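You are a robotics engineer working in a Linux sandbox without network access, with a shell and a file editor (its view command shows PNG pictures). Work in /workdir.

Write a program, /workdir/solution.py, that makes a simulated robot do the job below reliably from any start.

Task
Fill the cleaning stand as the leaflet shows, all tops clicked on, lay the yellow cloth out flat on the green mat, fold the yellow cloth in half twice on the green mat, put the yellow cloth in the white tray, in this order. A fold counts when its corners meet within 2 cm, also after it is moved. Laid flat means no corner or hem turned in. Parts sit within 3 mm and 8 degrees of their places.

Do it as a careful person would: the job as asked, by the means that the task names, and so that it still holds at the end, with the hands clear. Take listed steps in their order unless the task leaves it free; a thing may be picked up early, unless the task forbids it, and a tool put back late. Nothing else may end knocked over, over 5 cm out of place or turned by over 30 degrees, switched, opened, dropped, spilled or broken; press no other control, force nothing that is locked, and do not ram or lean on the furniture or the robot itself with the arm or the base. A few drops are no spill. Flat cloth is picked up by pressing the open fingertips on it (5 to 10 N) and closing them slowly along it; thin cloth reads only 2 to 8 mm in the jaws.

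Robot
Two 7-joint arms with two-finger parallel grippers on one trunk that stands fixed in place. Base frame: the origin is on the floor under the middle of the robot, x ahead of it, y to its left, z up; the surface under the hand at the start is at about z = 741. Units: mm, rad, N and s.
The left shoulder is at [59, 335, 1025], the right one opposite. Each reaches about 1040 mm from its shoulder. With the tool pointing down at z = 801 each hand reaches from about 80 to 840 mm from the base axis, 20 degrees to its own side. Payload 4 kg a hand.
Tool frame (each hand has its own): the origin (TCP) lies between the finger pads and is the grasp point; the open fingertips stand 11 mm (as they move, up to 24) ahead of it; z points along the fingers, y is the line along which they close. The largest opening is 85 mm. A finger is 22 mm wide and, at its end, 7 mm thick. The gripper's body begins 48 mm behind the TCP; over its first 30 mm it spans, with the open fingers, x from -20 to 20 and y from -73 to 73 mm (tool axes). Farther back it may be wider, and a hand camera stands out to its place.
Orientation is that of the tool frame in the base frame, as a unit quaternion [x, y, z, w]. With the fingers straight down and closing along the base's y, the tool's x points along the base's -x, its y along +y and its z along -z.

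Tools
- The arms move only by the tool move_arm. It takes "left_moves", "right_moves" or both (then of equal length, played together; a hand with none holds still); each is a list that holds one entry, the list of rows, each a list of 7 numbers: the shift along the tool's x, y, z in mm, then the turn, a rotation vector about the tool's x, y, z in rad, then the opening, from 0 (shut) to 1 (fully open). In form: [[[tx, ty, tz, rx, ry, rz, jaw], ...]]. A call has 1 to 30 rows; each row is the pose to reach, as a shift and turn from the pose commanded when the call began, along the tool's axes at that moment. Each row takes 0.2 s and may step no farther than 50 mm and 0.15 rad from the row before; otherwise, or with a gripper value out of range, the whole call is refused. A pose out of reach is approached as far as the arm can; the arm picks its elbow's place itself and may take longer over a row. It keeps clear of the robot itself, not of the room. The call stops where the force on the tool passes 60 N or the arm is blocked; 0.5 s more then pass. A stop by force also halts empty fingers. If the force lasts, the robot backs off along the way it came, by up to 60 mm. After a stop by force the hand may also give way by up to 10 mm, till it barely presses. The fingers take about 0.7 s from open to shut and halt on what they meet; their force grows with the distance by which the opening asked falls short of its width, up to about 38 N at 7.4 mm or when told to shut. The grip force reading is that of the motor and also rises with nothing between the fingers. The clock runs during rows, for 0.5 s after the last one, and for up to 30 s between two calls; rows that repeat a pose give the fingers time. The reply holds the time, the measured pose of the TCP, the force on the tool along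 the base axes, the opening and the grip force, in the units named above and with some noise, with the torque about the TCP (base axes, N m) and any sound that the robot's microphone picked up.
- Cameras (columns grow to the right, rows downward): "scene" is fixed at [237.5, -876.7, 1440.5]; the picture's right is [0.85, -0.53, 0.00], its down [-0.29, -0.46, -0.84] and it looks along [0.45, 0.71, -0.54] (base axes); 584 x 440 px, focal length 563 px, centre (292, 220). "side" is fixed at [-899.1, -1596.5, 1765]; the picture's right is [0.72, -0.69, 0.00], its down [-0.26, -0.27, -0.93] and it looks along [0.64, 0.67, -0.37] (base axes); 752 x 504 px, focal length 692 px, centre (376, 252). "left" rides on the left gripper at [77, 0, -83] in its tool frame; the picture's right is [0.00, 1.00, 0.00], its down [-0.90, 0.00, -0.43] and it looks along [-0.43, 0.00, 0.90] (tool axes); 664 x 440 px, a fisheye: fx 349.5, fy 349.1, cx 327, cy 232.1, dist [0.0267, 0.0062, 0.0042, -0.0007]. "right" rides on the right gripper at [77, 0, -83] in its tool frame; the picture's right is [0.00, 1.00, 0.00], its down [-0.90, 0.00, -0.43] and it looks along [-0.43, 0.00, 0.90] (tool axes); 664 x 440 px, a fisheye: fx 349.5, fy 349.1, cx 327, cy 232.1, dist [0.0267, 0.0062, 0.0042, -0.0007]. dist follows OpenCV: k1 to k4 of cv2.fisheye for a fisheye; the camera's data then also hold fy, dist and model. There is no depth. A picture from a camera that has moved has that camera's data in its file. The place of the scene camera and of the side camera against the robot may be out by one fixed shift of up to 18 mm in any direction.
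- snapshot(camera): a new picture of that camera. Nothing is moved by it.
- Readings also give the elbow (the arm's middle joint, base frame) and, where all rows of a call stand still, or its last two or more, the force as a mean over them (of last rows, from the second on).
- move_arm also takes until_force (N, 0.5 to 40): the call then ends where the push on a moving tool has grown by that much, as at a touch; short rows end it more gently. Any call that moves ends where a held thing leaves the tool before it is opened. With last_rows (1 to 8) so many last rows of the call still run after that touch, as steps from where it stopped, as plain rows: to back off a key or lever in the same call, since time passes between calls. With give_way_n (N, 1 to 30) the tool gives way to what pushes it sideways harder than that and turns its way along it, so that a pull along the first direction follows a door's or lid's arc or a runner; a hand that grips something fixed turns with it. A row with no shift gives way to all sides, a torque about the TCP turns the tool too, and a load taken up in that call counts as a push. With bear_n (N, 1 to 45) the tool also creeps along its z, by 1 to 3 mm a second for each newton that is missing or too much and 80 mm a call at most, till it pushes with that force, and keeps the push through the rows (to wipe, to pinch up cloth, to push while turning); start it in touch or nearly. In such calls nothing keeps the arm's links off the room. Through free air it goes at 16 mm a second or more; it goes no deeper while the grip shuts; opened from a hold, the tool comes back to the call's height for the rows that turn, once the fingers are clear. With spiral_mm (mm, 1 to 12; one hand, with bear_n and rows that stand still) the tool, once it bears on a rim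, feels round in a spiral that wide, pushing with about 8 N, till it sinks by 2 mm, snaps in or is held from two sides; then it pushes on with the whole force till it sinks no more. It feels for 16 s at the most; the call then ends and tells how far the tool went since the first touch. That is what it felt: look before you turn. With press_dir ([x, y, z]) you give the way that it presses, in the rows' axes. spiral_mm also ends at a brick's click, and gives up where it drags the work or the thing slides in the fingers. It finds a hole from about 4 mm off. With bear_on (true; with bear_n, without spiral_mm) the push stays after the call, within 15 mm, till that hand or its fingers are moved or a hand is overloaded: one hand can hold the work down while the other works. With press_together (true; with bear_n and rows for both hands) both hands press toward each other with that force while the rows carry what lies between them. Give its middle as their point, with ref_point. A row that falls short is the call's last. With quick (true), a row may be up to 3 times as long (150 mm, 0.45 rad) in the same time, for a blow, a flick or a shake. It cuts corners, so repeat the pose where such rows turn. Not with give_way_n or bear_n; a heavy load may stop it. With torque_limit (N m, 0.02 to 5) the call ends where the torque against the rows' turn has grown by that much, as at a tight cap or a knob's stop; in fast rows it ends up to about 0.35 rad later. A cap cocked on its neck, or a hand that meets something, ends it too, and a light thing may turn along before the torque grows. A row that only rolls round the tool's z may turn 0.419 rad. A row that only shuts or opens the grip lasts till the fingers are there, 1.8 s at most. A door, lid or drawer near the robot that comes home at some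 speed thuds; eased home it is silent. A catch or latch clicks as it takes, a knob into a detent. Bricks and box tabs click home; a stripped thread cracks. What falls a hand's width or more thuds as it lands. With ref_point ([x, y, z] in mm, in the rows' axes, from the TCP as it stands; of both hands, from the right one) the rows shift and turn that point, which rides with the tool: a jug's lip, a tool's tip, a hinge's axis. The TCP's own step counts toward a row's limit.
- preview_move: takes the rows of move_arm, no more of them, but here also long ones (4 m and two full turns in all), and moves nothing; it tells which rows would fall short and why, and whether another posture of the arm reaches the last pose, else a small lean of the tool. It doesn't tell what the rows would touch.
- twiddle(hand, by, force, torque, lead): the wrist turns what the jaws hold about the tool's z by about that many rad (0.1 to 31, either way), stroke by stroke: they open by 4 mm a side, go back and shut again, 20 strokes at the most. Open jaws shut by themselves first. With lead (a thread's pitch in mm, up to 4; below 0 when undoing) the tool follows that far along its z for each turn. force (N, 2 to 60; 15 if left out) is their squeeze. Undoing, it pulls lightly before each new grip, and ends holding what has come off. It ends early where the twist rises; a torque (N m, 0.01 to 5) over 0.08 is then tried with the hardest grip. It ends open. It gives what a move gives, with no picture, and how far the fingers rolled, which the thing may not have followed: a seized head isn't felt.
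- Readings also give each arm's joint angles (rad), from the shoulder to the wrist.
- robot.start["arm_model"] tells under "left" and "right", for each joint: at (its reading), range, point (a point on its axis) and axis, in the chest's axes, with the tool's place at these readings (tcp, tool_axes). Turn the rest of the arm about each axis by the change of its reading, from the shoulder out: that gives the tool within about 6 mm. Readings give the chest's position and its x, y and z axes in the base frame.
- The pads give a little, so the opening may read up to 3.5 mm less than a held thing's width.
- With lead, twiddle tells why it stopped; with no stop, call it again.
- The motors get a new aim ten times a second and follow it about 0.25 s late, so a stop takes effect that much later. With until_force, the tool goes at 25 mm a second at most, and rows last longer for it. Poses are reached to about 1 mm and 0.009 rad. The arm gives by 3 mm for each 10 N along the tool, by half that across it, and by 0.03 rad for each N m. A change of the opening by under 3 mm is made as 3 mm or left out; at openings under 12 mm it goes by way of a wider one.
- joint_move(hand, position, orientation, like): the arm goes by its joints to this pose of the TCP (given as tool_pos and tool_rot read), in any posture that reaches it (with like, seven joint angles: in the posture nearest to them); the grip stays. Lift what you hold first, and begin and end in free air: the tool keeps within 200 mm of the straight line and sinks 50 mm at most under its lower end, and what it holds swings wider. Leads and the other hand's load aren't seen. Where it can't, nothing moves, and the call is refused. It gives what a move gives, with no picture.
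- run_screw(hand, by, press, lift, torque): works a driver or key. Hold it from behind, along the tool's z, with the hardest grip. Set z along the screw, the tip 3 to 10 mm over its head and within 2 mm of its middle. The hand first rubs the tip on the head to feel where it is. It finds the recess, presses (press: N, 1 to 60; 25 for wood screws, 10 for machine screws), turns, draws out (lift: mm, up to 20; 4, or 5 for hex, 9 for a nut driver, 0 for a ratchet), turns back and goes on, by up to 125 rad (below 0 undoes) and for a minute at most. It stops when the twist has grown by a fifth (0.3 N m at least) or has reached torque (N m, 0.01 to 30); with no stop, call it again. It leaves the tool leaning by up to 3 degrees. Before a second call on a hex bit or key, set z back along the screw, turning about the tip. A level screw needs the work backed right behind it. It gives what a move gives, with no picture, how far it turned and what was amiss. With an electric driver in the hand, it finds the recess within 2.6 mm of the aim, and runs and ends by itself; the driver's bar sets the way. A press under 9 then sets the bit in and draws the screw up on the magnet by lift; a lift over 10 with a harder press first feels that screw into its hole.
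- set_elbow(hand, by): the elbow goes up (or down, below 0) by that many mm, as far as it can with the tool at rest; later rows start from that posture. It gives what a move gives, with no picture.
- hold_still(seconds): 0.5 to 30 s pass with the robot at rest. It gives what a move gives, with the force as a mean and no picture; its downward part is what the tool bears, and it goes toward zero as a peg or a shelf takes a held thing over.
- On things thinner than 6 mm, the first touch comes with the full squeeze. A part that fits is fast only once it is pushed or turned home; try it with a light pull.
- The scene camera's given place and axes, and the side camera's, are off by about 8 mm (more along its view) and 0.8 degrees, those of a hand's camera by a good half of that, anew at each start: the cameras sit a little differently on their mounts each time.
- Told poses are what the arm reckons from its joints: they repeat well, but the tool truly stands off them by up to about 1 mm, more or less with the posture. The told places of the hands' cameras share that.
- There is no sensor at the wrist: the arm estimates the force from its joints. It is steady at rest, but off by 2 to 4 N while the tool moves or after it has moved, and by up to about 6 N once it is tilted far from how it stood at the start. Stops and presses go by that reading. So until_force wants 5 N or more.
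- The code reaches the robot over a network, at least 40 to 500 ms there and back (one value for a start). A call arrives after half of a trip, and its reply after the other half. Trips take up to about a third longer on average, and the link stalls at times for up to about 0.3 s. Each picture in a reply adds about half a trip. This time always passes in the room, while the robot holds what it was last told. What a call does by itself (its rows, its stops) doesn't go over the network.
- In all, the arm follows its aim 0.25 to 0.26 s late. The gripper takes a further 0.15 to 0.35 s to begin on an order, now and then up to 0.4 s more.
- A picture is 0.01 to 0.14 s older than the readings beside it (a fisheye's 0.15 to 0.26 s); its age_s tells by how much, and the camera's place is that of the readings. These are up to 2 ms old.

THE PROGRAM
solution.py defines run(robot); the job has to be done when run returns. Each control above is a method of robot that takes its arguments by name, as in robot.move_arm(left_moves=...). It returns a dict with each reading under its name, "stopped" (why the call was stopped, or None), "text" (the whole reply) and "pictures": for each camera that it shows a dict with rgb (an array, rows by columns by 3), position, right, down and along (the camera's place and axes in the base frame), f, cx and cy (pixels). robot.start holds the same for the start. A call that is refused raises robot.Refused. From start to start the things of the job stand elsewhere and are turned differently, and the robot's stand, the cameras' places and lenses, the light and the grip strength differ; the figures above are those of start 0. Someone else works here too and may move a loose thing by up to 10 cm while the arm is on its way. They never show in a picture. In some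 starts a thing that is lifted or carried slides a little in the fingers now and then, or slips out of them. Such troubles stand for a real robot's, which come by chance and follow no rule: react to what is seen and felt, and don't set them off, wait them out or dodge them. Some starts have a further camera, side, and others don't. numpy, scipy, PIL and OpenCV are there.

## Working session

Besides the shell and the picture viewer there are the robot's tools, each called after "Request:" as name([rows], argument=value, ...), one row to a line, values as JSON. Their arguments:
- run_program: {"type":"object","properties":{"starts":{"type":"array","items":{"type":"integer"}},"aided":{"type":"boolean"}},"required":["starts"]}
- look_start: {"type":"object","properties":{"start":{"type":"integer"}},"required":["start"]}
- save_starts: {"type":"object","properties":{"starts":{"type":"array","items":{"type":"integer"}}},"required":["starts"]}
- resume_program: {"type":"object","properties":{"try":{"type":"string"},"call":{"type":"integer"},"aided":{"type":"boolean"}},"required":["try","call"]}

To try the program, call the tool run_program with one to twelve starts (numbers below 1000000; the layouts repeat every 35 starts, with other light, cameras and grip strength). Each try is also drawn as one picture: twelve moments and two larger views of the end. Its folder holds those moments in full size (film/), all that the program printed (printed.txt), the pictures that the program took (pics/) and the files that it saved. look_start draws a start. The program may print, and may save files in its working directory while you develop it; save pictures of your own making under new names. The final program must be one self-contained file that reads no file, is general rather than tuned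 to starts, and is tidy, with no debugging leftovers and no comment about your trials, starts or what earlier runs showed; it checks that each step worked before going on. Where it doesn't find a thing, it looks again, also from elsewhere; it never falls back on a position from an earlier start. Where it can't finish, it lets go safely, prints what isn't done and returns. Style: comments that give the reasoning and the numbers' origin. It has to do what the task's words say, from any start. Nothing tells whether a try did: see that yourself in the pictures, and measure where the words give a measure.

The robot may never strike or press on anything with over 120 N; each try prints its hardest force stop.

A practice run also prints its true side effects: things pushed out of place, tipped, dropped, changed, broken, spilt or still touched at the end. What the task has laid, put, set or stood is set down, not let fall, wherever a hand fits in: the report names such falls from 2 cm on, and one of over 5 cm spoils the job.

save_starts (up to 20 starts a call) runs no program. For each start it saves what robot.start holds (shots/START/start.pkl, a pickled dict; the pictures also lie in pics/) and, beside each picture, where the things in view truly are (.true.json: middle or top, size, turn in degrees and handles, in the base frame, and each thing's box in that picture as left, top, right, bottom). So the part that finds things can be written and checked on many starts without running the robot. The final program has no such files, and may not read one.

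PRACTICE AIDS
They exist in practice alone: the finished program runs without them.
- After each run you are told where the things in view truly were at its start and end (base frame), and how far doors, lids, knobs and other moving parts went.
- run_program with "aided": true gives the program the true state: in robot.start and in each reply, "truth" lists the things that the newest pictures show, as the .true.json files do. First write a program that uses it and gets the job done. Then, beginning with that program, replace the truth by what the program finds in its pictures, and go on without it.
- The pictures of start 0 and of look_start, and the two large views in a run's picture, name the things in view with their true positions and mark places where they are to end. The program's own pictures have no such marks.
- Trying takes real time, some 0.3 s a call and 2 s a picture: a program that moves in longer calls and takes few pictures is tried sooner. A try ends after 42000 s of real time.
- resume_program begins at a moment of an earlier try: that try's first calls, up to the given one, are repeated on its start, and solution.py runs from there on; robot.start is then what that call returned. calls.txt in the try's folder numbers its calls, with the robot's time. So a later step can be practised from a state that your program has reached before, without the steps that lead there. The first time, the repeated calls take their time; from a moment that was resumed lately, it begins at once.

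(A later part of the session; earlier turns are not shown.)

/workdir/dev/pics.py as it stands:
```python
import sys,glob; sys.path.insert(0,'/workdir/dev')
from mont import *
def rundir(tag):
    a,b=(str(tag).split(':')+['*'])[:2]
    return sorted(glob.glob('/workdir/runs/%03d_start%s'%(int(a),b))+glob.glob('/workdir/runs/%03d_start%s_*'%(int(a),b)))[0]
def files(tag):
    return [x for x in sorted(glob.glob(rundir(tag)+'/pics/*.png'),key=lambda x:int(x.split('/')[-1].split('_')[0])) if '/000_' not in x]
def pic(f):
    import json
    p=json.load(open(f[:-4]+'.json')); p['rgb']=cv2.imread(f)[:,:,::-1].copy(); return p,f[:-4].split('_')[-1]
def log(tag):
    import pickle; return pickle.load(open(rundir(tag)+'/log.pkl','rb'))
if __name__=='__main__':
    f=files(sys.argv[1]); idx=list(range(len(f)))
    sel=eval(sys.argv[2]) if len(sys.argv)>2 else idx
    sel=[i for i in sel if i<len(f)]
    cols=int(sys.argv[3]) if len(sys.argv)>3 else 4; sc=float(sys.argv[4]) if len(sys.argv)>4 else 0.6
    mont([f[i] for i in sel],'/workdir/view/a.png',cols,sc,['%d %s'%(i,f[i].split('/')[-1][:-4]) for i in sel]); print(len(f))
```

```bash
cd /workdir && cat dev/top.py dev/mp.py dev/cs.py dev/tr.py dev/f2.py dev/ed.py
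```

```text
from t_cal import *
import re,ast
# top.py COLS SIZE RUN:START,i,j  -> rectified top views centred on the cloth, true corners (red), next touch points (blue)
cols,S=int(sys.argv[1]),int(sys.argv[2]); T=[]
for a in sys.argv[3:]:
    tag,*ix=a.split(','); R=load(tag); L=open(rundir(tag)+'/debug.txt').read().split('\n'); off=0 if 'mat [' not in ''.join(L[:3]).replace('true mat','') else 1
    for i in ix:
        V=R.view(int(i))
        try: P=Patch(V,R.mat); c=P.box()[0]; ar=P.area/297**2
        except Trouble: c=np.zeros(3); ar=0
        u,v=np.meshgrid(np.linspace(210,-210,S),np.linspace(210,-210,S))
        g=c+np.dstack([v,u,0*u+1.5])
        im=np.ascontiguousarray(sample(V.rgb,V.project(R.mat.to_base(g)))[...,::-1]).astype(np.float32)
        im=np.clip(im+2.5*(im-cv2.GaussianBlur(im,(0,0),4))*(np.abs(im-cv2.GaussianBlur(im,(0,0),4)).max(axis=2,keepdims=True)<25),0,255).astype(np.uint8)
        px=lambda p:(int((210-(p[1]-c[1]))*S/420),int((210-(p[0]-c[0]))*S/420))
        k=[n for n,l in enumerate(L) if '|p%d] CLOTH  ['%(int(i)+off) in l]; txt=''
        if k:
            for n,p in enumerate(ast.literal_eval(re.search(r'\[\[.*\]\]',L[k[0]]).group())): cv2.circle(im,px(p),3,(0,0,255),-1); cv2.putText(im,str(n),px(p),0,0.4,(0,0,200),1)
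            for l in L[k[0]+1:]:
                if ' patch ' in l: txt+=' ->'+l.split()[3]; break
                if m:=re.search(r'(?:felt \w+|shut right) \[(.*?)\]',l): cv2.circle(im,px([float(x) for x in m[1].split()]),3,(255,0,0),-1)
                if 'pinched' in l: txt+=' '+'/'.join(re.findall(r"(?:right|left)'?,? ([\d.]+)",l))
        cv2.putText(im,'%s %s %.2f'%(tag,i,ar),(3,14),0,0.45,(0,0,255),1); cv2.putText(im,txt,(3,S-6),0,0.45,(0,0,255),1); T.append(im)
while len(T)%cols: T.append(0*T[0])
cv2.imwrite('/workdir/view/a.png',np.vstack([np.hstack(T[k:k+cols]) for k in range(0,len(T),cols)]))
import sys; sys.path.insert(0,'/workdir/dev')
from pics import *
# mp.py cols scale RUN:START,i,j,k ...
import os; os.system("rm -f /workdir/view/a.png")
F=[];N=[]
for a in sys.argv[3:]:
    t,*ix=a.split(','); f=files(t)
    for i in map(int,ix):
        if i<len(f): F.append(f[i]); N.append('%s %d'%(t,i%len(f)))
mont(F,'/workdir/view/a.png',int(sys.argv[1]),float(sys.argv[2]),N)
import sys,glob,re
# cs.py RUN : one-line story of the cloth stage
for d in sorted(glob.glob('/workdir/runs/%03d_start*'%int(sys.argv[1])),key=lambda d:int(d.split('start')[1])):
    o=[]
    for l in open(d+'/debug.txt'):
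        m=re.match(r'\[(\d+)\|p(\d+)\] (.*)',l)
        if not m:
            if 'Error' in l or 'Trouble:' in l: o.append('EXC '+l.strip()[-60:])
            continue
        p,t=int(m[2])-1,m[3].replace('np.float64',''); w=t.split()
        if w[0]=='=====': o.append('|')
        elif w[0]=='patch': o.append('%s#%d'%(w[2][1:] if w[2][0]=='0' else w[2],p))
        elif w[0]=='shut': o.append(w[1][0]+w[-1])
        elif w[0]=='pinched': o.append('P'+'/'.join(re.findall(r"', ([\d.]+),",t)))
        elif w[0]=='edge': o.append('E'+w[2])
        elif w[0]=='faces': o.append('F'+'/'.join(re.findall(r"\(([\d.]+), array",t)))
        elif w[0]=='overhangs': o.append('oh'+'/'.join('%.0f'%float(x) for x in re.findall(r"-?[\d.]+",t)))
        elif w[0]=='rectangle?': o.append('R('+','.join('%.0f'%float(x) if abs(float(x))>1.01 else x[:4] for x in re.findall(r"-?[\d.]+",t))+')')
        elif w[:2]==['in','tray']: o.append('in%.0f'%float(w[2]))
        elif w[0]=='DEPTH': o.append('d'+w[1])
        elif w[0]=='overhang': o.append('oh%.0f'%float(w[1]))
        elif w[0]=='chord': o.append('c%.0f'%float(w[1]))
        elif w[0]=='facing': o.append('f'+w[1])
        elif w[0]=='STAND': o=['stand(%d troubles)'%sum(x[0]=='!' for x in o)]
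        elif w[0]=='Not': o.append('NOT:'+t[-40:])
        elif w[0] in('FLAT','DONE','Done.'): o.append(w[0])
        elif w[0]=='TROUBLE': o.append('!('+t[8:][-38:]+')')
    print(d.split('start')[1]+':',' '.join(o))
from t_cal import *
from pics import log
# tr.py RUN:START,a,b : true cloth corners (mat axes) in calls a..b
for x in sys.argv[1:]:
    tag,a,b=x.split(','); R=load(tag)
    for n,(k,kw,r) in enumerate(log(tag)):
        if int(a)<=n<=int(b) and r.get('truth'):
            t=r['truth']; t=t['things'] if isinstance(t,dict) else t
            for c in t:
                if c['name']=='yellow cloth': print(tag,n,k[:5],np.round(R.mat.to_local(np.array(c['own_corners']))).astype(int).tolist(),np.round(R.mat.to_local(np.array(c['centre']))),c.get('lies_open'))
import sys,glob,re,ast,numpy as np
# f2.py RUN.. : fold 2 results
for r in sys.argv[1:]:
  for d in sorted(glob.glob('/workdir/runs/%03d_start*'%int(r))):
    L=open(d+'/debug.txt').read().split('\n')
    C=lambda l:np.array(ast.literal_eval(re.search(r'\[\[.*\]\]',l).group()))
    for n,l in enumerate(L):
        if 'CLOTH shut' in l:
            s=C(l); near=np.argsort(s[:,0])[:2]; far=np.argsort(s[:,0])[2:]
            o=[x for x in L[n+1:n+14] if 'CLOTH flipped' in x or 'CLOTH  [' in x][:2]
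            R=[x for x in L[n+1:n+14] if 'rectangle?' in x][:1]
            f=[x for x in L[n+1:n+4] if '] flipped' in x]
            print(d[14:],l.split()[0],'near',s[near].tolist(),'far',s[far][:,:2].tolist(),*['| %s %s'%((C(x)[near].mean(0)-C(x)[far].mean(0)).round(),(C(x)[far].mean(0)-s[far].mean(0))[:2].round()) for x in o], 'spread %.0f'%max(np.linalg.norm(a-b) for a in C(o[-1]) for b in C(o[-1])) if o else '',R and R[0].split('?')[1][:16],f and re.findall(r'\[[ \d.-]+,([ \d.-]+),([ \d.-]+)\]',f[0]))
def sub(f,a,b):
    import glob; f=glob.glob('/workdir/dev/src/%s*.py'%f)[0]; s=open(f).read(); assert s.count(a)==1,(f,a,s.count(a)); open(f,'w').write(s.replace(a,b))
def cut(f,a,b,new):
    import glob; f=glob.glob('/workdir/dev/src/%s*.py'%f)[0]; s=open(f).read(); i=s.index(a); j=s.index(b,i) if b else len(s); open(f,'w').write(s[:i]+new+s[j:])
```

```bash
cd /workdir/dev && python3 top.py 6 300 52:2,90,93,97 52:12,92,95,99 52:18,83,86,90 52:27,89,92,96 52:28,92,95,99 52:29,85,88,92 52:34,99,102,106 52:12,168,171,175
```

```text
(no output)
```

View /workdir/view/a.png

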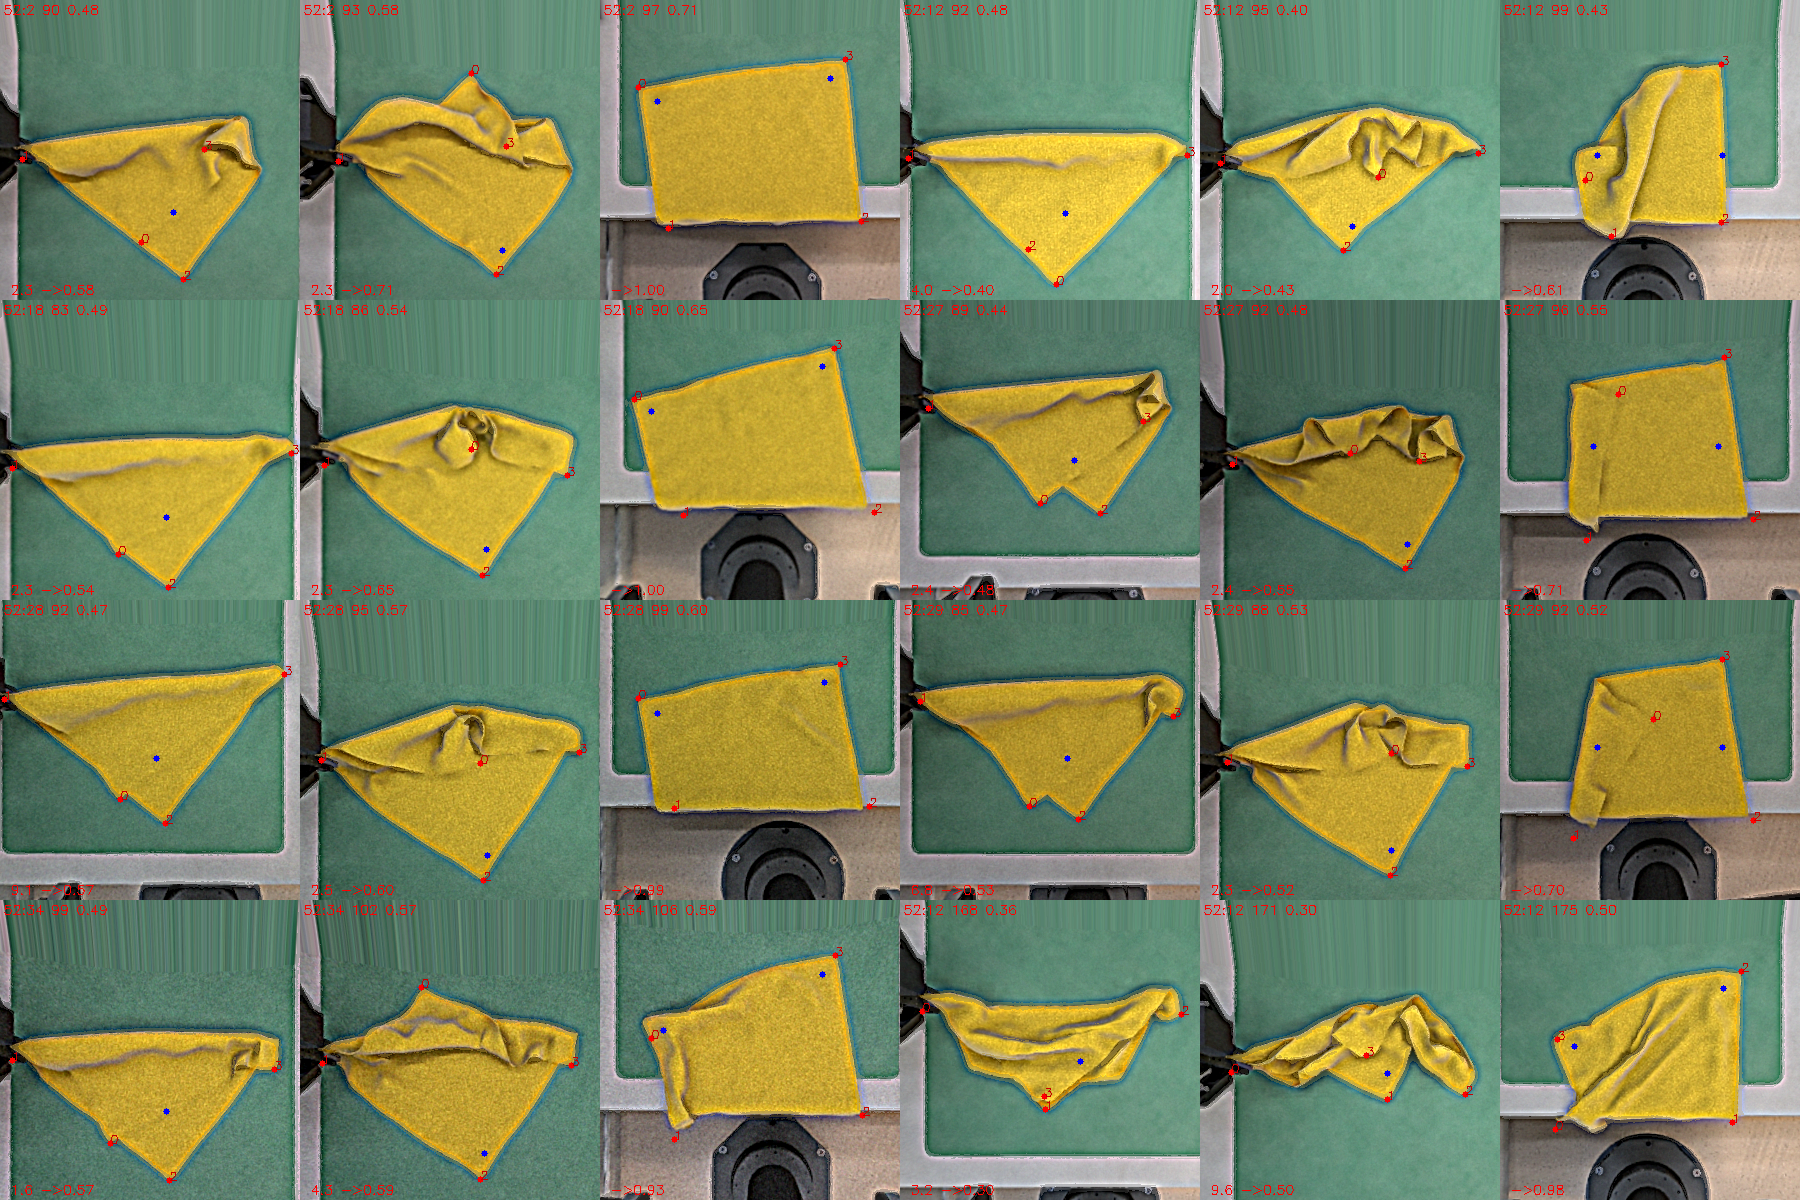

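```bash
cd /workdir && python3 dev/f2.py 48 52 | cut -c1-330; cat dev/src/10_cam.py
```

```text
048_start1 [206|p52] near [[-270, 34, 0], [-268, 33, -1]] far [[17, 40], [22, 42]] | [ -6. -12.  25.] [0. 0.] | [  68. -132.    0.] [0. 0.] spread 152  [51.59 55.8 ] 0 [(' -1.3', ' -0.6'), ('  3. ', '  0. ')]
048_start17 [257|p52] near [[-270, 35, 2], [-269, 32, 0]] far [[18, 36], [23, 41]] | [-10.  -8.  26.] [-0.  0.] | [ 0. -4.  3.] [-0.  0.] spread 9  [0.94 6.77] 0.9 [(' -2.9', '  2.4'), ('  2.7', ' -0.7')]
048_start21 [349|p90] near [[-274, 35, 2], [-270, 29, -2]] far [[15, 40], [18, 37]] | [-8. -8. 14.] [0. 0.] | [-6. -2.  3.] [2. 2.] spread 11  [3.89 4.52] 0.9 [(' -2.4', '  0.5'), ('  1.7', ' -2. ')]
048_start24 [200|p49] near [[-274, 33, 1], [-272, 29, -2]] far [[-6, 45], [-3, 45]] | [ 18. -18.  26.] [0. 0.] | [22. -8. -0.] [0. 0.] spread 26  [5.5 6.5] 0.971 [('  0.3', '  0.9'), ('  0.1', '  1.7')]
048_start25 [200|p49] near [[-270, 37, 3], [-270, 37, 2]] far [[14, 36], [24, 42]] | [ -4. -10.  24.] [1. 1.] | [2. 3. 3.] [2. 2.] spread 8  [-7.5  7.5] 0.9 [(' -4.7', '  0.4'), ('  0.5', ' -1.2')]
048_start29 [259|p56] near [[-278, 19, 0], [-275, 13, -4]] far [[-1, 45], [0, 47]] | [  6. -21.  20.] [0. 0.] | [ 42. -44.  -2.] [ 0. -0.] spread 64  [16.12 28.47] 0 [(' -5.8', '  0.8'), ('  4.2', ' -1.3')]
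048_start3 [565|p140] near [[-266, 37, 3], [-266, 35, 1]] far [[17, 36], [20, 39]] | [-9. -9. 25.] [0. 0.] | [11. -1.  6.] [2. 0.] spread 20  [2.16 5.65] 0.9 [(' -2. ', ' -1.3'), ('  3.7', ' -0.8')]
052_start12 [791|p188] near [[-268, 29, -3], [-267, 36, 1]] far [[12, 42], [17, 43]] | [ 10. -14.  26.] [0. 0.] | [25. -9. 10.] [0. 0.] spread 34  [12.12  3.37] 0 [(' -3.7', '  2. '), (' -0.3', '  0.5')]
052_start18 [458|p103] near [[-268, 42, 4], [-261, 37, 1]] far [[20, 40], [22, 43]] | [-4. -4. 29.] [0. 0.] | [7. 6. 4.] [0. 0.] spread 12  [-3.84  8.39] 0 [(' -5. ', '  2.3'), (' -1.5', '  1.7')]
052_start2 [472|p110] near [[-269, 34, 4], [-256, 30, -18]] far [[8, 33], [23, 21]] | [-56. -38.  24.] [0. 0.] | [-51. -37.   9.] [0. 0.] spread 154  [5.4  4.42] 0.9 [(' -4.7', '  4.9'), ('  4. ', '  1.7')]
052_start28 [487|p112] near [[-271, 39, 5], [-266, 36, 3]] far [[20, 38], [20, 42]] | [-10.  -4.  28.] [0. 0.] | [-0.  2.  3.] [0. 0.] spread 8  [1.21 3.53] 0.9 [(' -5.1', '  1.6'), ('  1.3', '  0.2')]
052_start34 [546|p128] near [[-275, 31, 1], [-271, 36, 5]] far [[5, 45], [7, 45]] | [  6. -12.  28.] [0. 0.] | [14. -2.  0.] [0. 0.] spread 18  [2.7  6.06] 0.9 [(' -8.1', '  0.5'), (' 10.9', ' -1.2')]
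# ---------------------------------------------------------------- pictures

class View:
    """A hand camera's picture and the fisheye projection that goes with it."""

    def __init__(self, picture, hand, tool_pose, opening, mount):
        self.hand, self.opening = hand, opening
        self.tool_pos, self.tool_rot = tool_pose
        self.rgb = np.ascontiguousarray(picture["rgb"], np.uint8)
        self.told_focal = np.array([picture["f"], picture.get("fy", picture["f"])], float)
        self.centre = np.array([picture["cx"], picture["cy"]], float)
        self.told_pos = np.array(picture["position"], float)
        self.told_rot = np.column_stack([picture[k] for k in ("right", "down", "along")])
        # Radius in the picture (in focal lengths) against the angle off the axis.
        self.angles = np.linspace(0.0, 1.55, 400)
        if picture.get("model") == "fisheye":
            self.radii = self.angles * np.polyval([*picture["dist"][::-1], 1.0], self.angles ** 2)
        else:
            self.radii = np.tan(self.angles)
        self.remount(mount)
        # Bench and walls are grey, so the near-grey pixels give brightness and colour cast.
        raw = self.rgb.astype(np.float32)
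        few = raw[::4, ::4].reshape(-1, 3)
        grey = few[(few.min(1) > 0.78 * few.max(1)) & (few.max(1) > 60)]
        self.colour = raw / (np.median(grey, axis=0) if len(grey) > 300 else np.float32(150))
        hsv = cv2.cvtColor(cv2.GaussianBlur(self.colour, (0, 0), 0.7), cv2.COLOR_RGB2HSV)
        self.hue, self.saturation, self.value = cv2.split(hsv)
        self.paint_maps = {}

    def hued(self, low, high, saturation, value=0.2):
        """Pixels with a hue from low to high (degrees, may pass 360)."""
        return (((self.hue - low) % 360 < high - low) & (self.saturation > saturation)
                & (self.value > value))

    def remount(self, mount):
        """Correct the told data: shift and turn in camera axes, then focal length."""
        self.pos = self.told_pos + self.told_rot @ mount[:3]
        self.rot = self.told_rot @ turn(mount[3:6])
        self.focal = self.told_focal * (1 + mount[6])

    def project_tool(self, points):
        return self.project(self.tool_pos + np.asarray(points, float) @ self.tool_rot.T)

    def project(self, points):
        local = (np.asarray(points, float) - self.pos) @ self.rot
        off_axis = np.maximum(np.hypot(local[..., 0], local[..., 1]), 1e-9)
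        radius = np.interp(np.arctan2(off_axis, local[..., 2]), self.angles, self.radii)
        return local[..., :2] * (radius / off_axis)[..., None] * self.focal + self.centre

    def rays(self, pixels):
        flat = (np.asarray(pixels, float) - self.centre) / self.focal
        angle = np.interp(np.linalg.norm(flat, axis=-1), self.radii, self.angles)[..., None]
        return np.concatenate([unit(flat) * np.sin(angle), np.cos(angle)], -1) @ self.rot.T

    def on_plane(self, pixels, z):
        rays = self.rays(pixels)
        return self.pos + rays * ((z - self.pos[2]) / np.minimum(rays[..., 2:], -1e-3))

    def inside(self, pixels, margin=0):
        rows, columns = self.rgb.shape[:2]
        u, v = pixels[..., 0], pixels[..., 1]
        return (u >= margin) & (v >= margin) & (u <= columns - 1 - margin) & (v <= rows - 1 - margin)

    def covered_by(self, clouds, margin=2):
        """The pixels that the convex hulls of these point clouds hide."""
        mask = np.zeros(self.rgb.shape[:2], np.uint8)
        for cloud in clouds:
            cv2.fillConvexPoly(mask, cv2.convexHull(np.rint(self.project(cloud)).astype(np.int32)), 1)
        return cv2.dilate(mask, disc(margin)) > 0

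    def own_fingers(self):
        return self.covered_by(self.tool_pos + box_corners(finger_boxes(self.opening)) @ self.tool_rot.T)


def disc(radius):
    return cv2.getStructuringElement(cv2.MORPH_ELLIPSE, (2 * radius + 1, 2 * radius + 1))


def sample(image, pixels):
    """Bilinear values of an image at an array of (column, row) places."""
    pixels = np.asarray(pixels, np.float32)
    grid = pixels if pixels.ndim == 3 else pixels.reshape(1, -1, 2)
    values = cv2.remap(image, grid, None, cv2.INTER_LINEAR, borderMode=cv2.BORDER_REPLICATE)
    return values.reshape(pixels.shape[:-1] + image.shape[2:])


def blobs(mask, least=1):
    """Masks of the connected regions of at least that many pixels, largest first."""
    count, labels, stats, _ = cv2.connectedComponentsWithStats(mask.astype(np.uint8))
    order = sorted(range(1, count), key=lambda k: -stats[k, cv2.CC_STAT_AREA])
    return [labels == k for k in order if stats[k, cv2.CC_STAT_AREA] >= least]


def outline(mask):
    contours = cv2.findContours(mask.astype(np.uint8), cv2.RETR_EXTERNAL, cv2.CHAIN_APPROX_NONE)[0]
    return max(contours, key=cv2.contourArea)[:, 0].astype(float)


def peak_offsets(strength, offsets):
    """Place and height of each row's highest value, refined by a parabola."""
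    best = np.argmax(strength[:, 1:-1], axis=1) + 1
    before, top, after = (strength[np.arange(len(best)), best + k] for k in (-1, 0, 1))
    fine = np.clip(0.5 * (before - after) / np.minimum(before - 2 * top + after, -1e-9), -1, 1)
    return offsets[best] + fine * (offsets[1] - offsets[0]), top
```

```bash
cd /workdir/dev && python3 tr.py 52:12,0,2000 | tail -32; python3 tr.py 52:34,0,2000 | tail -26
```

```text
52:12 820 joint [[37, 33, 21], [12, 43, 0], [17, 43, 2], [42, 35, 0]] [-42. -28.   5.] 0.26
52:12 821 move_ [[37, 33, 21], [12, 43, 0], [17, 43, 2], [42, 35, 0]] [-42. -28.   5.] 0.26
52:12 822 snaps [[37, 33, 21], [12, 43, 0], [17, 43, 2], [42, 35, 0]] [-42. -28.   5.] 0.26
52:12 823 joint [[37, 33, 21], [12, 43, 0], [17, 43, 2], [42, 35, 0]] [-42. -28.   5.] 0.26
52:12 824 move_ [[37, 33, 21], [12, 43, 0], [17, 43, 2], [42, 35, 0]] [-42. -28.   5.] 0.26
52:12 825 move_ [[37, 33, 21], [12, 43, 0], [17, 43, 2], [42, 35, 0]] [-42. -28.   5.] 0.26
52:12 826 snaps [[37, 33, 21], [12, 43, 0], [17, 43, 2], [42, 35, 0]] [-42. -28.   5.] 0.26
52:12 827 move_ [[37, 33, 21], [12, 43, 0], [17, 43, 2], [42, 35, 0]] [-42. -28.   5.] 0.26
52:12 828 move_ [[37, 33, 20], [12, 43, 0], [17, 43, 2], [42, 35, 0]] [-42. -28.   4.] 0.26
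52:12 829 move_ [[36, 33, 20], [11, 43, 0], [16, 43, 2], [41, 35, 0]] [-42. -29.   4.] 0.25
52:12 830 snaps [[36, 33, 20], [11, 43, 0], [16, 43, 2], [41, 35, 0]] [-42. -29.   4.] 0.25
52:12 831 move_ [[43, -121, 13], [29, -142, 0], [29, -138, 2], [42, -113, 0]] [  93. -205.   11.] 0.25
52:12 832 move_ [[127, -259, 19], [118, -281, 2], [118, -279, 4], [130, -254, 19]] [ 203. -316.    7.] 0.25
52:12 833 move_ [[127, -259, 19], [118, -281, 2], [118, -279, 4], [130, -254, 19]] [ 204. -317.    8.] 0.26
52:12 834 move_ [[127, -260, 18], [118, -281, 2], [118, -279, 4], [130, -254, 18]] [ 205. -317.    7.] 0.27
52:12 835 joint [[127, -260, 18], [118, -281, 2], [118, -279, 4], [130, -254, 18]] [ 205. -317.    7.] 0.27
52:12 836 move_ [[127, -260, 18], [118, -281, 2], [118, -279, 4], [130, -254, 18]] [ 205. -317.    7.] 0.27
52:12 837 joint [[127, -260, 18], [118, -281, 2], [118, -279, 4], [130, -254, 18]] [ 205. -317.    7.] 0.27
52:12 838 move_ [[127, -260, 18], [118, -281, 2], [118, -279, 4], [130, -254, 18]] [ 205. -317.    7.] 0.27
52:12 839 snaps [[127, -260, 18], [118, -281, 2], [118, -279, 4], [130, -254, 18]] [ 205. -317.    7.] 0.27
52:12 840 joint [[127, -260, 18], [118, -281, 2], [118, -279, 4], [130, -254, 18]] [ 205. -317.    7.] 0.27
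52:12 841 move_ [[127, -260, 18], [118, -281, 2], [118, -279, 4], [130, -254, 18]] [ 205. -317.    7.] 0.27
52:12 842 snaps [[127, -260, 18], [118, -281, 2], [118, -279, 4], [130, -254, 18]] [ 205. -317.    7.] 0.27
52:12 843 joint [[127, -260, 18], [118, -281, 2], [118, -279, 4], [130, -254, 18]] [ 205. -317.    7.] 0.27
52:12 844 move_ [[127, -260, 18], [118, -281, 2], [118, -279, 4], [130, -254, 18]] [ 205. -317.    7.] 0.27
52:12 845 joint [[127, -260, 18], [118, -281, 2], [118, -279, 4], [130, -254, 18]] [ 205. -317.    7.] 0.27
52:12 846 move_ [[127, -260, 18], [118, -281, 2], [118, -279, 4], [130, -254, 18]] [ 205. -317.    7.] 0.27
52:12 847 snaps [[127, -260, 18], [118, -281, 2], [118, -279, 4], [130, -254, 18]] [ 205. -317.    7.] 0.27
52:12 848 joint [[127, -260, 18], [118, -281, 2], [118, -279, 4], [130, -254, 18]] [ 205. -317.    7.] 0.27
52:12 849 move_ [[127, -260, 18], [118, -281, 2], [118, -279, 4], [130, -254, 18]] [ 205. -317.    7.] 0.27
52:12 850 joint [[127, -260, 18], [118, -281, 2], [118, -279, 4], [130, -254, 18]] [ 205. -317.    7.] 0.27
52:12 851 move_ [[127, -260, 18], [118, -281, 2], [118, -279, 4], [130, -254, 18]] [ 205. -317.    7.] 0.27
52:34 581 snaps [[7, 45, 3], [17, 45, 1], [22, 41, 3], [5, 46, 1]] [-52. -23.   5.] 0.26
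52:34 582 move_ [[7, 45, 3], [17, 45, 1], [22, 41, 3], [5, 46, 1]] [-52. -23.   5.] 0.26
52:34 583 move_ [[7, 45, 3], [17, 45, 1], [22, 41, 3], [5, 45, 1]] [-52. -23.   5.] 0.26
52:34 584 move_ [[7, 45, 3], [16, 45, 1], [21, 41, 4], [4, 45, 1]] [-52. -24.   5.] 0.25
52:34 585 snaps [[7, 45, 3], [16, 45, 1], [21, 41, 4], [4, 45, 1]] [-52. -24.   5.] 0.25
52:34 586 move_ [[43, -139, 3], [45, -127, 1], [48, -126, 3], [41, -141, 1]] [  93. -214.   11.] 0.24
52:34 587 move_ [[130, -279, 5], [131, -265, 3], [135, -263, 6], [127, -279, 3]] [ 197. -340.    8.] 0.25
52:34 588 move_ [[130, -279, 5], [131, -265, 3], [136, -264, 6], [127, -279, 3]] [ 197. -341.    8.] 0.25
52:34 589 move_ [[130, -279, 5], [131, -266, 3], [136, -264, 6], [127, -279, 3]] [ 197. -342.    7.] 0.26
52:34 590 joint [[130, -279, 5], [131, -266, 3], [136, -264, 6], [127, -279, 3]] [ 197. -342.    7.] 0.26
52:34 591 move_ [[130, -279, 5], [131, -266, 3], [136, -264, 6], [127, -279, 3]] [ 197. -342.    7.] 0.26
52:34 592 joint [[130, -279, 5], [131, -266, 3], [136, -264, 6], [127, -279, 3]] [ 197. -342.    7.] 0.26
52:34 593 move_ [[130, -279, 5], [131, -266, 3], [136, -264, 6], [127, -279, 3]] [ 197. -342.    7.] 0.26
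52:34 594 snaps [[130, -279, 5], [131, -266, 3], [136, -264, 6], [127, -279, 3]] [ 197. -342.    7.] 0.26
52:34 595 joint [[130, -279, 5], [131, -266, 3], [136, -264, 6], [127, -279, 3]] [ 197. -342.    7.] 0.26
52:34 596 move_ [[130, -279, 5], [131, -266, 3], [136, -264, 6], [127, -279, 3]] [ 197. -342.    7.] 0.26
52:34 597 snaps [[130, -279, 5], [131, -266, 3], [136, -264, 6], [127, -279, 3]] [ 197. -342.    7.] 0.26
52:34 598 joint [[130, -279, 5], [131, -266, 3], [136, -264, 6], [127, -279, 3]] [ 197. -342.    7.] 0.26
52:34 599 move_ [[130, -279, 5], [131, -266, 3], [136, -264, 6], [127, -279, 3]] [ 197. -342.    7.] 0.26
52:34 600 joint [[130, -279, 5], [131, -266, 3], [136, -264, 6], [127, -279, 3]] [ 197. -342.    7.] 0.26
52:34 601 move_ [[130, -279, 5], [131, -266, 3], [136, -264, 6], [127, -279, 3]] [ 197. -342.    7.] 0.26
52:34 602 snaps [[130, -279, 5], [131, -266, 3], [136, -264, 6], [127, -279, 3]] [ 197. -342.    7.] 0.26
52:34 603 joint [[130, -279, 5], [131, -266, 3], [136, -264, 6], [127, -279, 3]] [ 197. -342.    7.] 0.26
52:34 604 move_ [[130, -279, 5], [131, -266, 3], [136, -264, 6], [127, -279, 3]] [ 197. -342.    7.] 0.26
52:34 605 joint [[130, -279, 5], [131, -266, 3], [136, -264, 6], [127, -279, 3]] [ 197. -342.    7.] 0.26
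52:34 606 move_ [[130, -279, 5], [131, -266, 3], [136, -264, 6], [127, -279, 3]] [ 197. -342.    7.] 0.26
```

```bash
cd /workdir/dev && grep -A3 "overhangs" ../runs/052_start2/debug.txt | head; python3 tr.py 52:2,455,473 | grep snaps; python3 tr.py 52:12,775,792 | grep snaps;  python3 tr.py 52:34,530,547 | grep snaps; python3 mp.py 3 0.9 52:2,106,107,108 52:12,184,185,186 52:34,124,125,126
```

```text
[462|p107] overhangs [np.float64(28.060429572918657), np.float64(23.402182475270894)]
[462|p107] rectangle? [12.1   1.93] 0.9464699401503573 0
[471|p109] faces [(1.7, array([ 3.7, -6.8,  5.6])), (2.0, array([-5.1,  3.1,  0.5]))]
[472|p110] CLOTH shut [[-269, 34, 4], [-256, 30, -18], [23, 21, 1], [8, 33, 3]] 0.48 t 1025.1
52:2 462 snaps [[-266, 39, -7], [-253, 35, -5], [39, 23, 1], [27, 34, 3]] [-114.  -32.    3.] 0.5
52:2 469 snaps [[-266, 39, -7], [-253, 35, -5], [39, 23, 1], [27, 34, 3]] [-114.  -32.    3.] 0.5
52:2 470 snaps [[-266, 39, -7], [-253, 35, -5], [39, 23, 1], [27, 34, 3]] [-114.  -32.    3.] 0.5
52:2 472 snaps [[-269, 34, 4], [-256, 30, -18], [23, 21, 1], [8, 33, 3]] [-130.  -37.    3.] 0.48
52:12 781 snaps [[-260, 32, -16], [25, 40, 0], [33, 40, 2], [-258, 34, 10]] [-118.  -28.    2.] 0.49
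52:12 788 snaps [[-260, 32, -16], [25, 40, 0], [33, 40, 2], [-258, 34, 10]] [-118.  -28.    2.] 0.49
52:12 789 snaps [[-260, 32, -16], [25, 40, 0], [33, 40, 2], [-258, 34, 10]] [-118.  -28.    2.] 0.49
52:12 791 snaps [[-268, 29, -3], [12, 42, 0], [17, 43, 2], [-267, 36, 1]] [-129.  -28.    2.] 0.48
52:34 536 snaps [[23, 41, 3], [-267, 36, -8], [-270, 31, -17], [20, 42, 1]] [-123.  -30.    1.] 0.5
52:34 543 snaps [[23, 41, 3], [-267, 36, -8], [-270, 31, -17], [20, 42, 1]] [-123.  -30.    1.] 0.5
52:34 544 snaps [[23, 41, 3], [-267, 36, -8], [-270, 31, -17], [20, 42, 1]] [-123.  -30.    1.] 0.5
52:34 546 snaps [[7, 45, 3], [-271, 36, 5], [-275, 31, 1], [5, 45, 1]] [-137.  -27.    2.] 0.47
```

View /workdir/view/a.png

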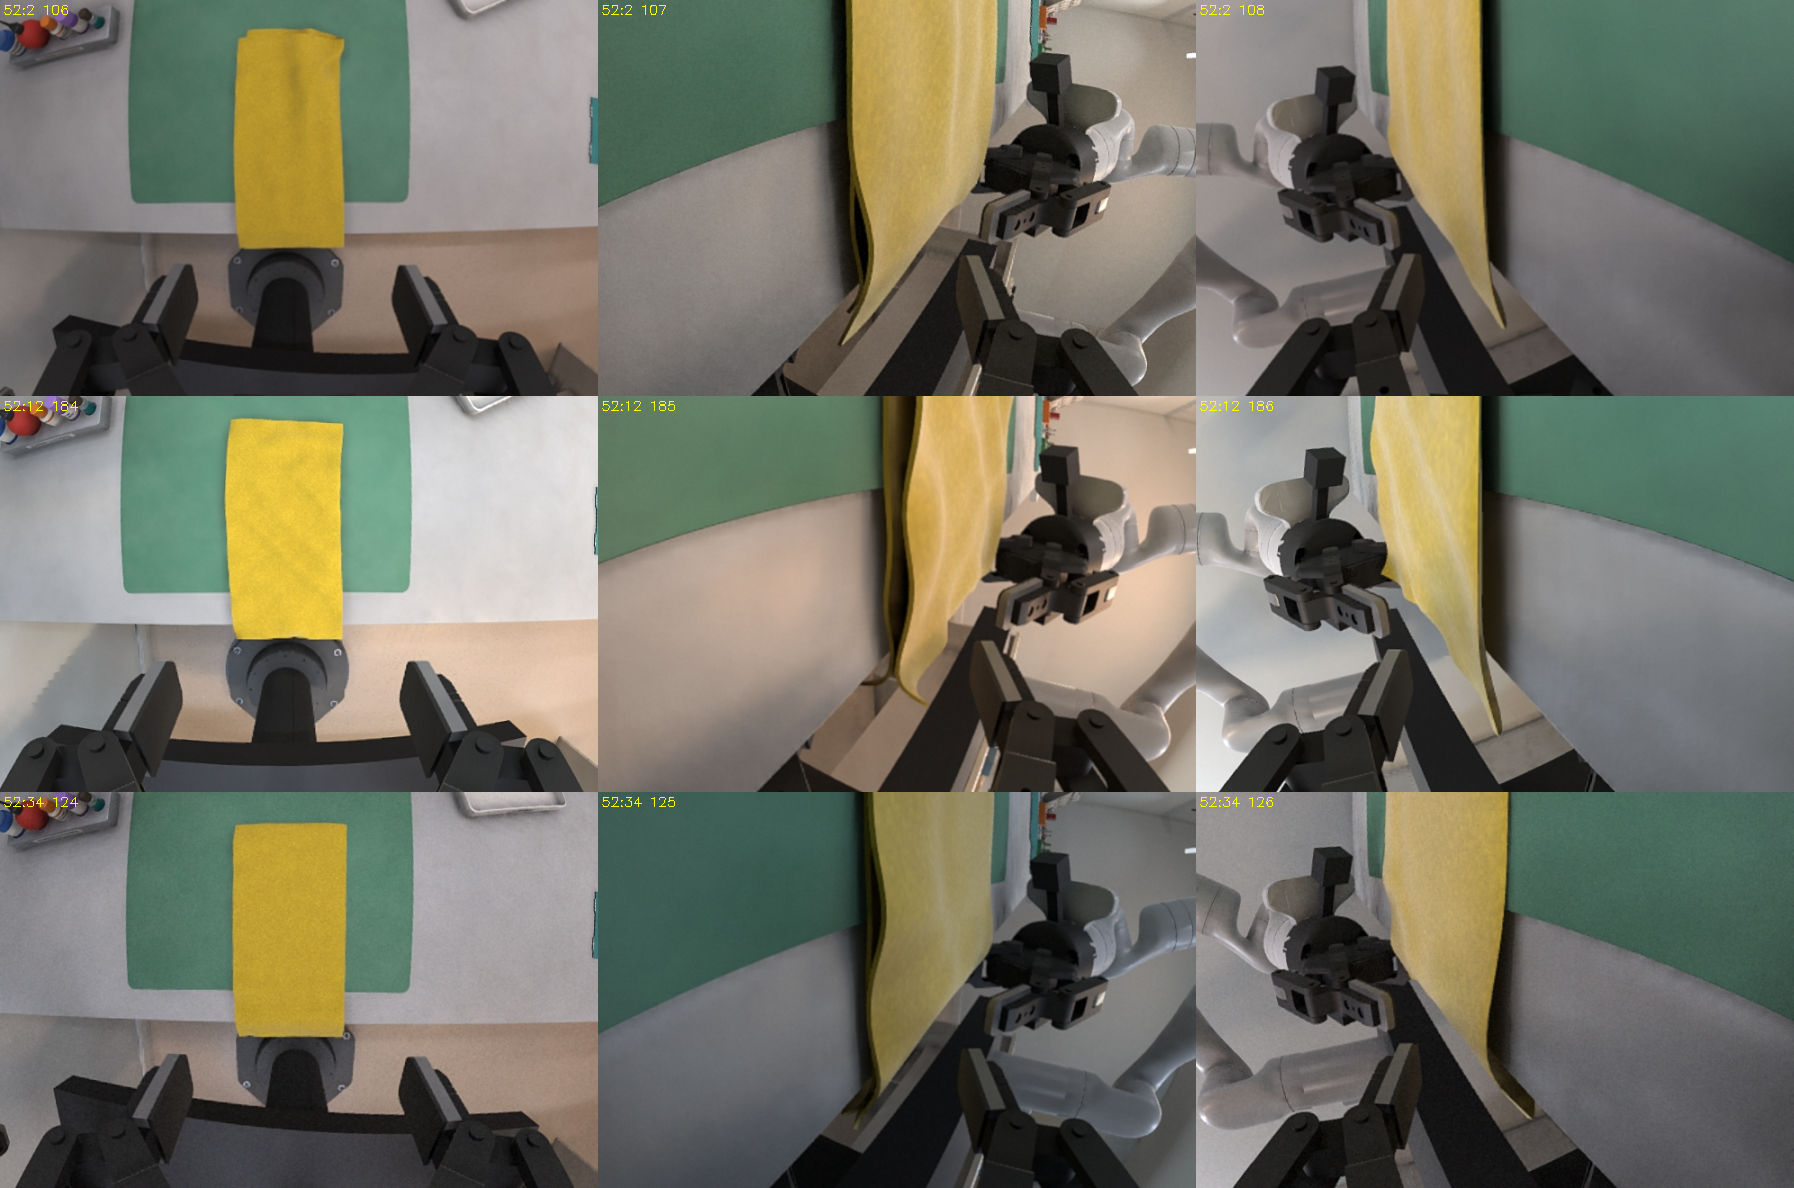

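```bash
cd /workdir/dev && for s in 52:18 52:28 48:17 48:21 48:24 48:25 48:3; do d=../runs/0${s%%:*}_start${s##*:}; n=$(grep "edge pinched" $d/debug.txt | head -1 | sed 's/^\[\([0-9]*\).*/\1/'); grep -h "edge pinched\|\] tow\|\] tray" $d/debug.txt | tail -3| cut -c1-150; python3 tr.py $s,$((n-1)),$((n+6)); done
```

```text
[496|p118] edge pinched 2.9 [-87.34 -81.24   4.52]
[497|p119] tow [-132.2   -44.7   -28.12]
[509|p121] tray (np.float32(0.933976), array([ 288.5, -316.5,    0. ]), np.float64(0.2946018366025527)) [ 897.28 -284.42  743.35] 20.89357931826102
52:18 495 move_ [[28, 49, 4], [28, 45, 9], [20, 40, 2], [22, 43, 3]] [-41. -25.   6.] 0.26
52:18 496 move_ [[27, 47, 4], [27, 44, 9], [19, 39, 2], [21, 43, 3]] [-40. -27.   6.] 0.23
52:18 497 snaps [[27, 47, 4], [27, 44, 9], [19, 39, 2], [21, 43, 3]] [-40. -27.   6.] 0.23
52:18 498 move_ [[85, -100, 3], [87, -101, 9], [85, -109, 2], [81, -109, 4]] [ 149. -176.   11.] 0.24
52:18 499 move_ [[224, -237, 5], [224, -238, 11], [215, -252, 4], [212, -250, 7]] [ 290. -309.    9.] 0.25
52:18 500 move_ [[223, -236, 4], [223, -236, 11], [215, -252, 4], [212, -250, 7]] [ 289. -309.    9.] 0.25
52:18 501 move_ [[224, -236, 5], [224, -237, 11], [215, -252, 4], [213, -250, 7]] [ 290. -311.    8.] 0.26
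52:18 502 joint [[224, -236, 5], [224, -237, 11], [215, -252, 4], [213, -250, 7]] [ 290. -311.    8.] 0.26
[525|p127] edge pinched 2.5 [-101.34  -79.95    2.76]
[526|p128] tow [-134.01  -55.96  -28.12]
[538|p130] tray (np.float32(0.92909), array([ 212. , -355.5,    0. ]), np.float64(0.2946018366025527)) [ 834.01 -261.47  741.36] 14.707289070883114
52:28 524 move_ [[23, 42, 4], [16, 43, 6], [20, 38, 1], [20, 42, 3]] [-50. -28.   4.] 0.24
52:28 525 move_ [[20, 37, 4], [15, 39, 6], [20, 38, 1], [19, 42, 2]] [-50. -30.   4.] 0.24
52:28 526 snaps [[20, 37, 4], [15, 39, 6], [20, 38, 1], [19, 42, 2]] [-50. -30.   4.] 0.24
52:28 527 move_ [[66, -108, 5], [63, -113, 7], [56, -105, 1], [53, -105, 4]] [ 104. -194.    9.] 0.25
52:28 528 move_ [[168, -263, 18], [166, -266, 18], [152, -267, 24], [151, -267, 29]] [ 213. -338.    8.] 0.25
52:28 529 move_ [[168, -263, 18], [167, -265, 18], [152, -267, 24], [151, -267, 29]] [ 212. -338.    8.] 0.25
52:28 530 move_ [[169, -263, 18], [167, -266, 18], [152, -267, 24], [151, -267, 28]] [ 212. -340.    7.] 0.27
52:28 531 joint [[169, -263, 18], [167, -266, 18], [152, -267, 24], [151, -267, 28]] [ 212. -340.    7.] 0.27
[340|p73] tray (np.float32(0.80084735), array([ 288.5, -271.5,    0. ]), np.float64(-0.5453981633974481)) [ 924.92 -134.86  740.7 ] -24.74844261855507
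[382|p83] tray (np.float32(0.7886524), array([ 288.5, -271.5,    0. ]), np.float64(-0.5453981633974481)) [ 924.92 -134.86  740.7 ] -24.748442618555078
[424|p93] tray (np.float32(0.78820497), array([ 288.5, -271.5,    0. ]), np.float64(-0.5453981633974481)) [ 924.92 -134.86  740.7 ] -24.74844261855507
48:17 280 move_ [[17, 37, 2], [22, 35, 3], [18, 35, 6], [23, 41, 1]] [-48. -32.   4.] 0.26
48:17 281 move_ [[16, 36, 2], [19, 33, 4], [15, 32, 6], [22, 42, 1]] [-50. -33.   4.] 0.25
48:17 282 snaps [[16, 36, 2], [19, 33, 4], [15, 32, 6], [22, 42, 1]] [-50. -33.   4.] 0.25
48:17 283 move_ [[72, -71, 3], [78, -67, 5], [82, -73, 7], [65, -66, 1]] [ 156. -120.    9.] 0.25
48:17 284 move_ [[267, -164, 4], [276, -168, 7], [275, -172, 9], [265, -156, 3]] [ 292. -259.    9.] 0.25
48:17 285 snaps [[267, -164, 4], [276, -168, 7], [275, -172, 9], [265, -156, 3]] [ 292. -259.    9.] 0.25
48:17 286 snaps [[267, -164, 4], [276, -168, 7], [275, -172, 9], [265, -156, 3]] [ 292. -259.    9.] 0.25
48:17 287 move_ [[268, -164, 4], [277, -168, 7], [276, -173, 9], [266, -156, 3]] [ 291. -260.    6.] 0.26
[361|p93] tray (np.float32(0.91456354), array([ 186.5, -355.5,    0. ]), np.float64(-0.2453981633974478)) [ 896.43 -335.01  736.99] -10.20591511938703
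[373|p95] edge pinched 4.0 [-101.05  -84.08    3.15]
[390|p101] tray (np.float32(0.92406905), array([ 186.5, -355.5,    0. ]), np.float64(-0.2453981633974478)) [ 896.43 -335.01  736.99] -10.2059151193870
48:21 372 move_ [[16, 42, 7], [15, 40, 9], [10, 36, 12], [20, 39, 7]] [-52. -29.   5.] 0.26
48:21 373 move_ [[16, 41, 8], [15, 39, 9], [8, 36, 11], [19, 39, 8]] [-52. -29.   5.] 0.25
48:21 374 snaps [[16, 41, 8], [15, 39, 9], [8, 36, 11], [19, 39, 8]] [-52. -29.   5.] 0.25
48:21 375 move_ [[36, -135, 8], [40, -138, 8], [44, -146, 8], [38, -132, 8]] [  92. -216.   14.] 0.25
48:21 376 move_ [[107, -269, 12], [117, -272, 11], [118, -280, 10], [108, -266, 12]] [ 165. -349.   11.] 0.25
48:21 377 snaps [[107, -269, 12], [117, -272, 11], [118, -280, 10], [108, -266, 12]] [ 165. -349.   11.] 0.25
48:21 378 snaps [[107, -269, 12], [117, -272, 11], [118, -280, 10], [108, -266, 12]] [ 165. -349.   11.] 0.25
48:21 379 move_ [[107, -271, 13], [116, -274, 11], [118, -281, 10], [108, -268, 13]] [ 167. -350.    8.] 0.26
[224|p54] edge pinched 3.0 [-110.41  -86.55    1.4 ]
[241|p60] tray (np.float32(0.8407902), array([ 161., -369.,    0.]), np.float64(0.11460183660255252)) [ 756.77 -470.15  739.06] 2.322918405559938
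[262|p63] tray (np.float32(0.83103204), array([ 161., -369.,    0.]), np.float64(0.11460183660255252)) [ 756.77 -470.15  739.06] 2.322918405559938
48:24 223 move_ [[-6, 45, 3], [18, 39, 0], [18, 36, 2], [-3, 45, 0]] [-60. -27.   3.] 0.27
48:24 224 move_ [[-8, 44, 2], [14, 36, 0], [13, 34, 2], [-4, 44, 0]] [-63. -28.   3.] 0.25
48:24 225 snaps [[-8, 44, 2], [14, 36, 0], [13, 34, 2], [-4, 44, 0]] [-63. -28.   3.] 0.25
48:24 226 move_ [[-14, -180, 2], [-3, -159, 0], [-1, -161, 2], [-15, -176, 0]] [  45. -247.   13.] 0.24
48:24 227 move_ [[55, -374, 32], [48, -353, 33], [50, -353, 35], [53, -373, 34]] [ 129. -388.   14.] 0.23
48:24 228 snaps [[55, -374, 32], [48, -353, 33], [50, -353, 35], [53, -373, 34]] [ 129. -389.   14.] 0.23
48:24 229 snaps [[55, -374, 32], [48, -353, 33], [50, -353, 35], [53, -373, 34]] [ 129. -389.   14.] 0.23
48:24 230 move_ [[60, -370, 25], [53, -349, 26], [55, -350, 28], [57, -370, 26]] [ 137. -390.    8.] 0.24
[410|p100] tray (np.float32(0.8646476), array([ 305. , -277.5,    0. ]), np.float64(-0.40539816339744794)) [1022.9  -205.55  748.09] -19.2404780308610
[452|p110] tray (np.float32(0.87331945), array([ 305. , -277.5,    0. ]), np.float64(-0.40539816339744794)) [1022.9  -205.55  748.09] -19.240478030861
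[494|p120] tray (np.float32(0.871288), array([ 305. , -277.5,    0. ]), np.float64(-0.40539816339744794)) [1022.9  -205.55  748.09] -19.24047803086109
48:25 223 move_ [[18, 39, 5], [20, 45, 5], [25, 42, 8], [24, 42, 2]] [-42. -28.   6.] 0.24
48:25 224 move_ [[16, 39, 4], [18, 44, 5], [22, 44, 8], [22, 43, 2]] [-44. -28.   6.] 0.23
48:25 225 snaps [[16, 39, 4], [18, 44, 5], [22, 44, 8], [22, 43, 2]] [-44. -28.   6.] 0.23
48:25 226 move_ [[99, -70, 4], [93, -69, 5], [93, -66, 7], [94, -66, 2]] [ 170. -124.   12.] 0.23
48:25 227 move_ [[261, -184, 5], [254, -176, 4], [252, -178, 7], [259, -179, 4]] [ 330. -238.   20.] 0.22
48:25 228 move_ [[285, -183, 5], [283, -174, 4], [280, -174, 7], [285, -178, 4]] [ 314. -268.   13.] 0.23
48:25 229 snaps [[285, -183, 5], [283, -174, 4], [280, -174, 7], [285, -178, 4]] [ 314. -268.   13.] 0.23
48:25 230 snaps [[285, -183, 5], [283, -174, 4], [280, -174, 7], [285, -178, 4]] [ 314. -268.   13.] 0.23
[577|p143] tray (np.float32(0.8735975), array([ 171.5, -376.5,    0. ]), np.float64(-0.18539816339744775)) [ 873.97 -298.75  733.5 ] -5.41402508034391
[589|p145] edge pinched 3.6 [-90.37 -87.03   2.15]
[606|p151] tray (np.float32(0.8699542), array([ 171.5, -376.5,    0. ]), np.float64(-0.18539816339744775)) [ 873.97 -298.75  733.5 ] -5.41402508034391
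48:3 588 move_ [[18, 37, 5], [22, 39, 1], [34, 37, 17], [28, 37, 1]] [-40. -30.   5.] 0.26
48:3 589 move_ [[17, 37, 5], [22, 39, 1], [32, 37, 18], [29, 37, 1]] [-41. -31.   5.] 0.24
48:3 590 snaps [[17, 37, 5], [22, 39, 1], [32, 37, 18], [29, 37, 1]] [-41. -31.   5.] 0.24
48:3 591 move_ [[26, -165, 2], [25, -161, 1], [30, -149, 6], [31, -147, 1]] [  77. -238.   13.] 0.25
48:3 592 move_ [[79, -321, 10], [79, -317, 10], [82, -305, 12], [81, -303, 3]] [ 146. -379.   11.] 0.24
48:3 593 snaps [[79, -321, 10], [79, -317, 10], [82, -305, 12], [81, -304, 3]] [ 146. -379.   11.] 0.24
48:3 594 snaps [[79, -321, 10], [79, -317, 10], [82, -305, 12], [81, -303, 3]] [ 146. -379.   11.] 0.24
48:3 595 move_ [[79, -322, 9], [77, -319, 9], [82, -306, 10], [81, -304, 3]] [ 147. -381.    7.] 0.25
```

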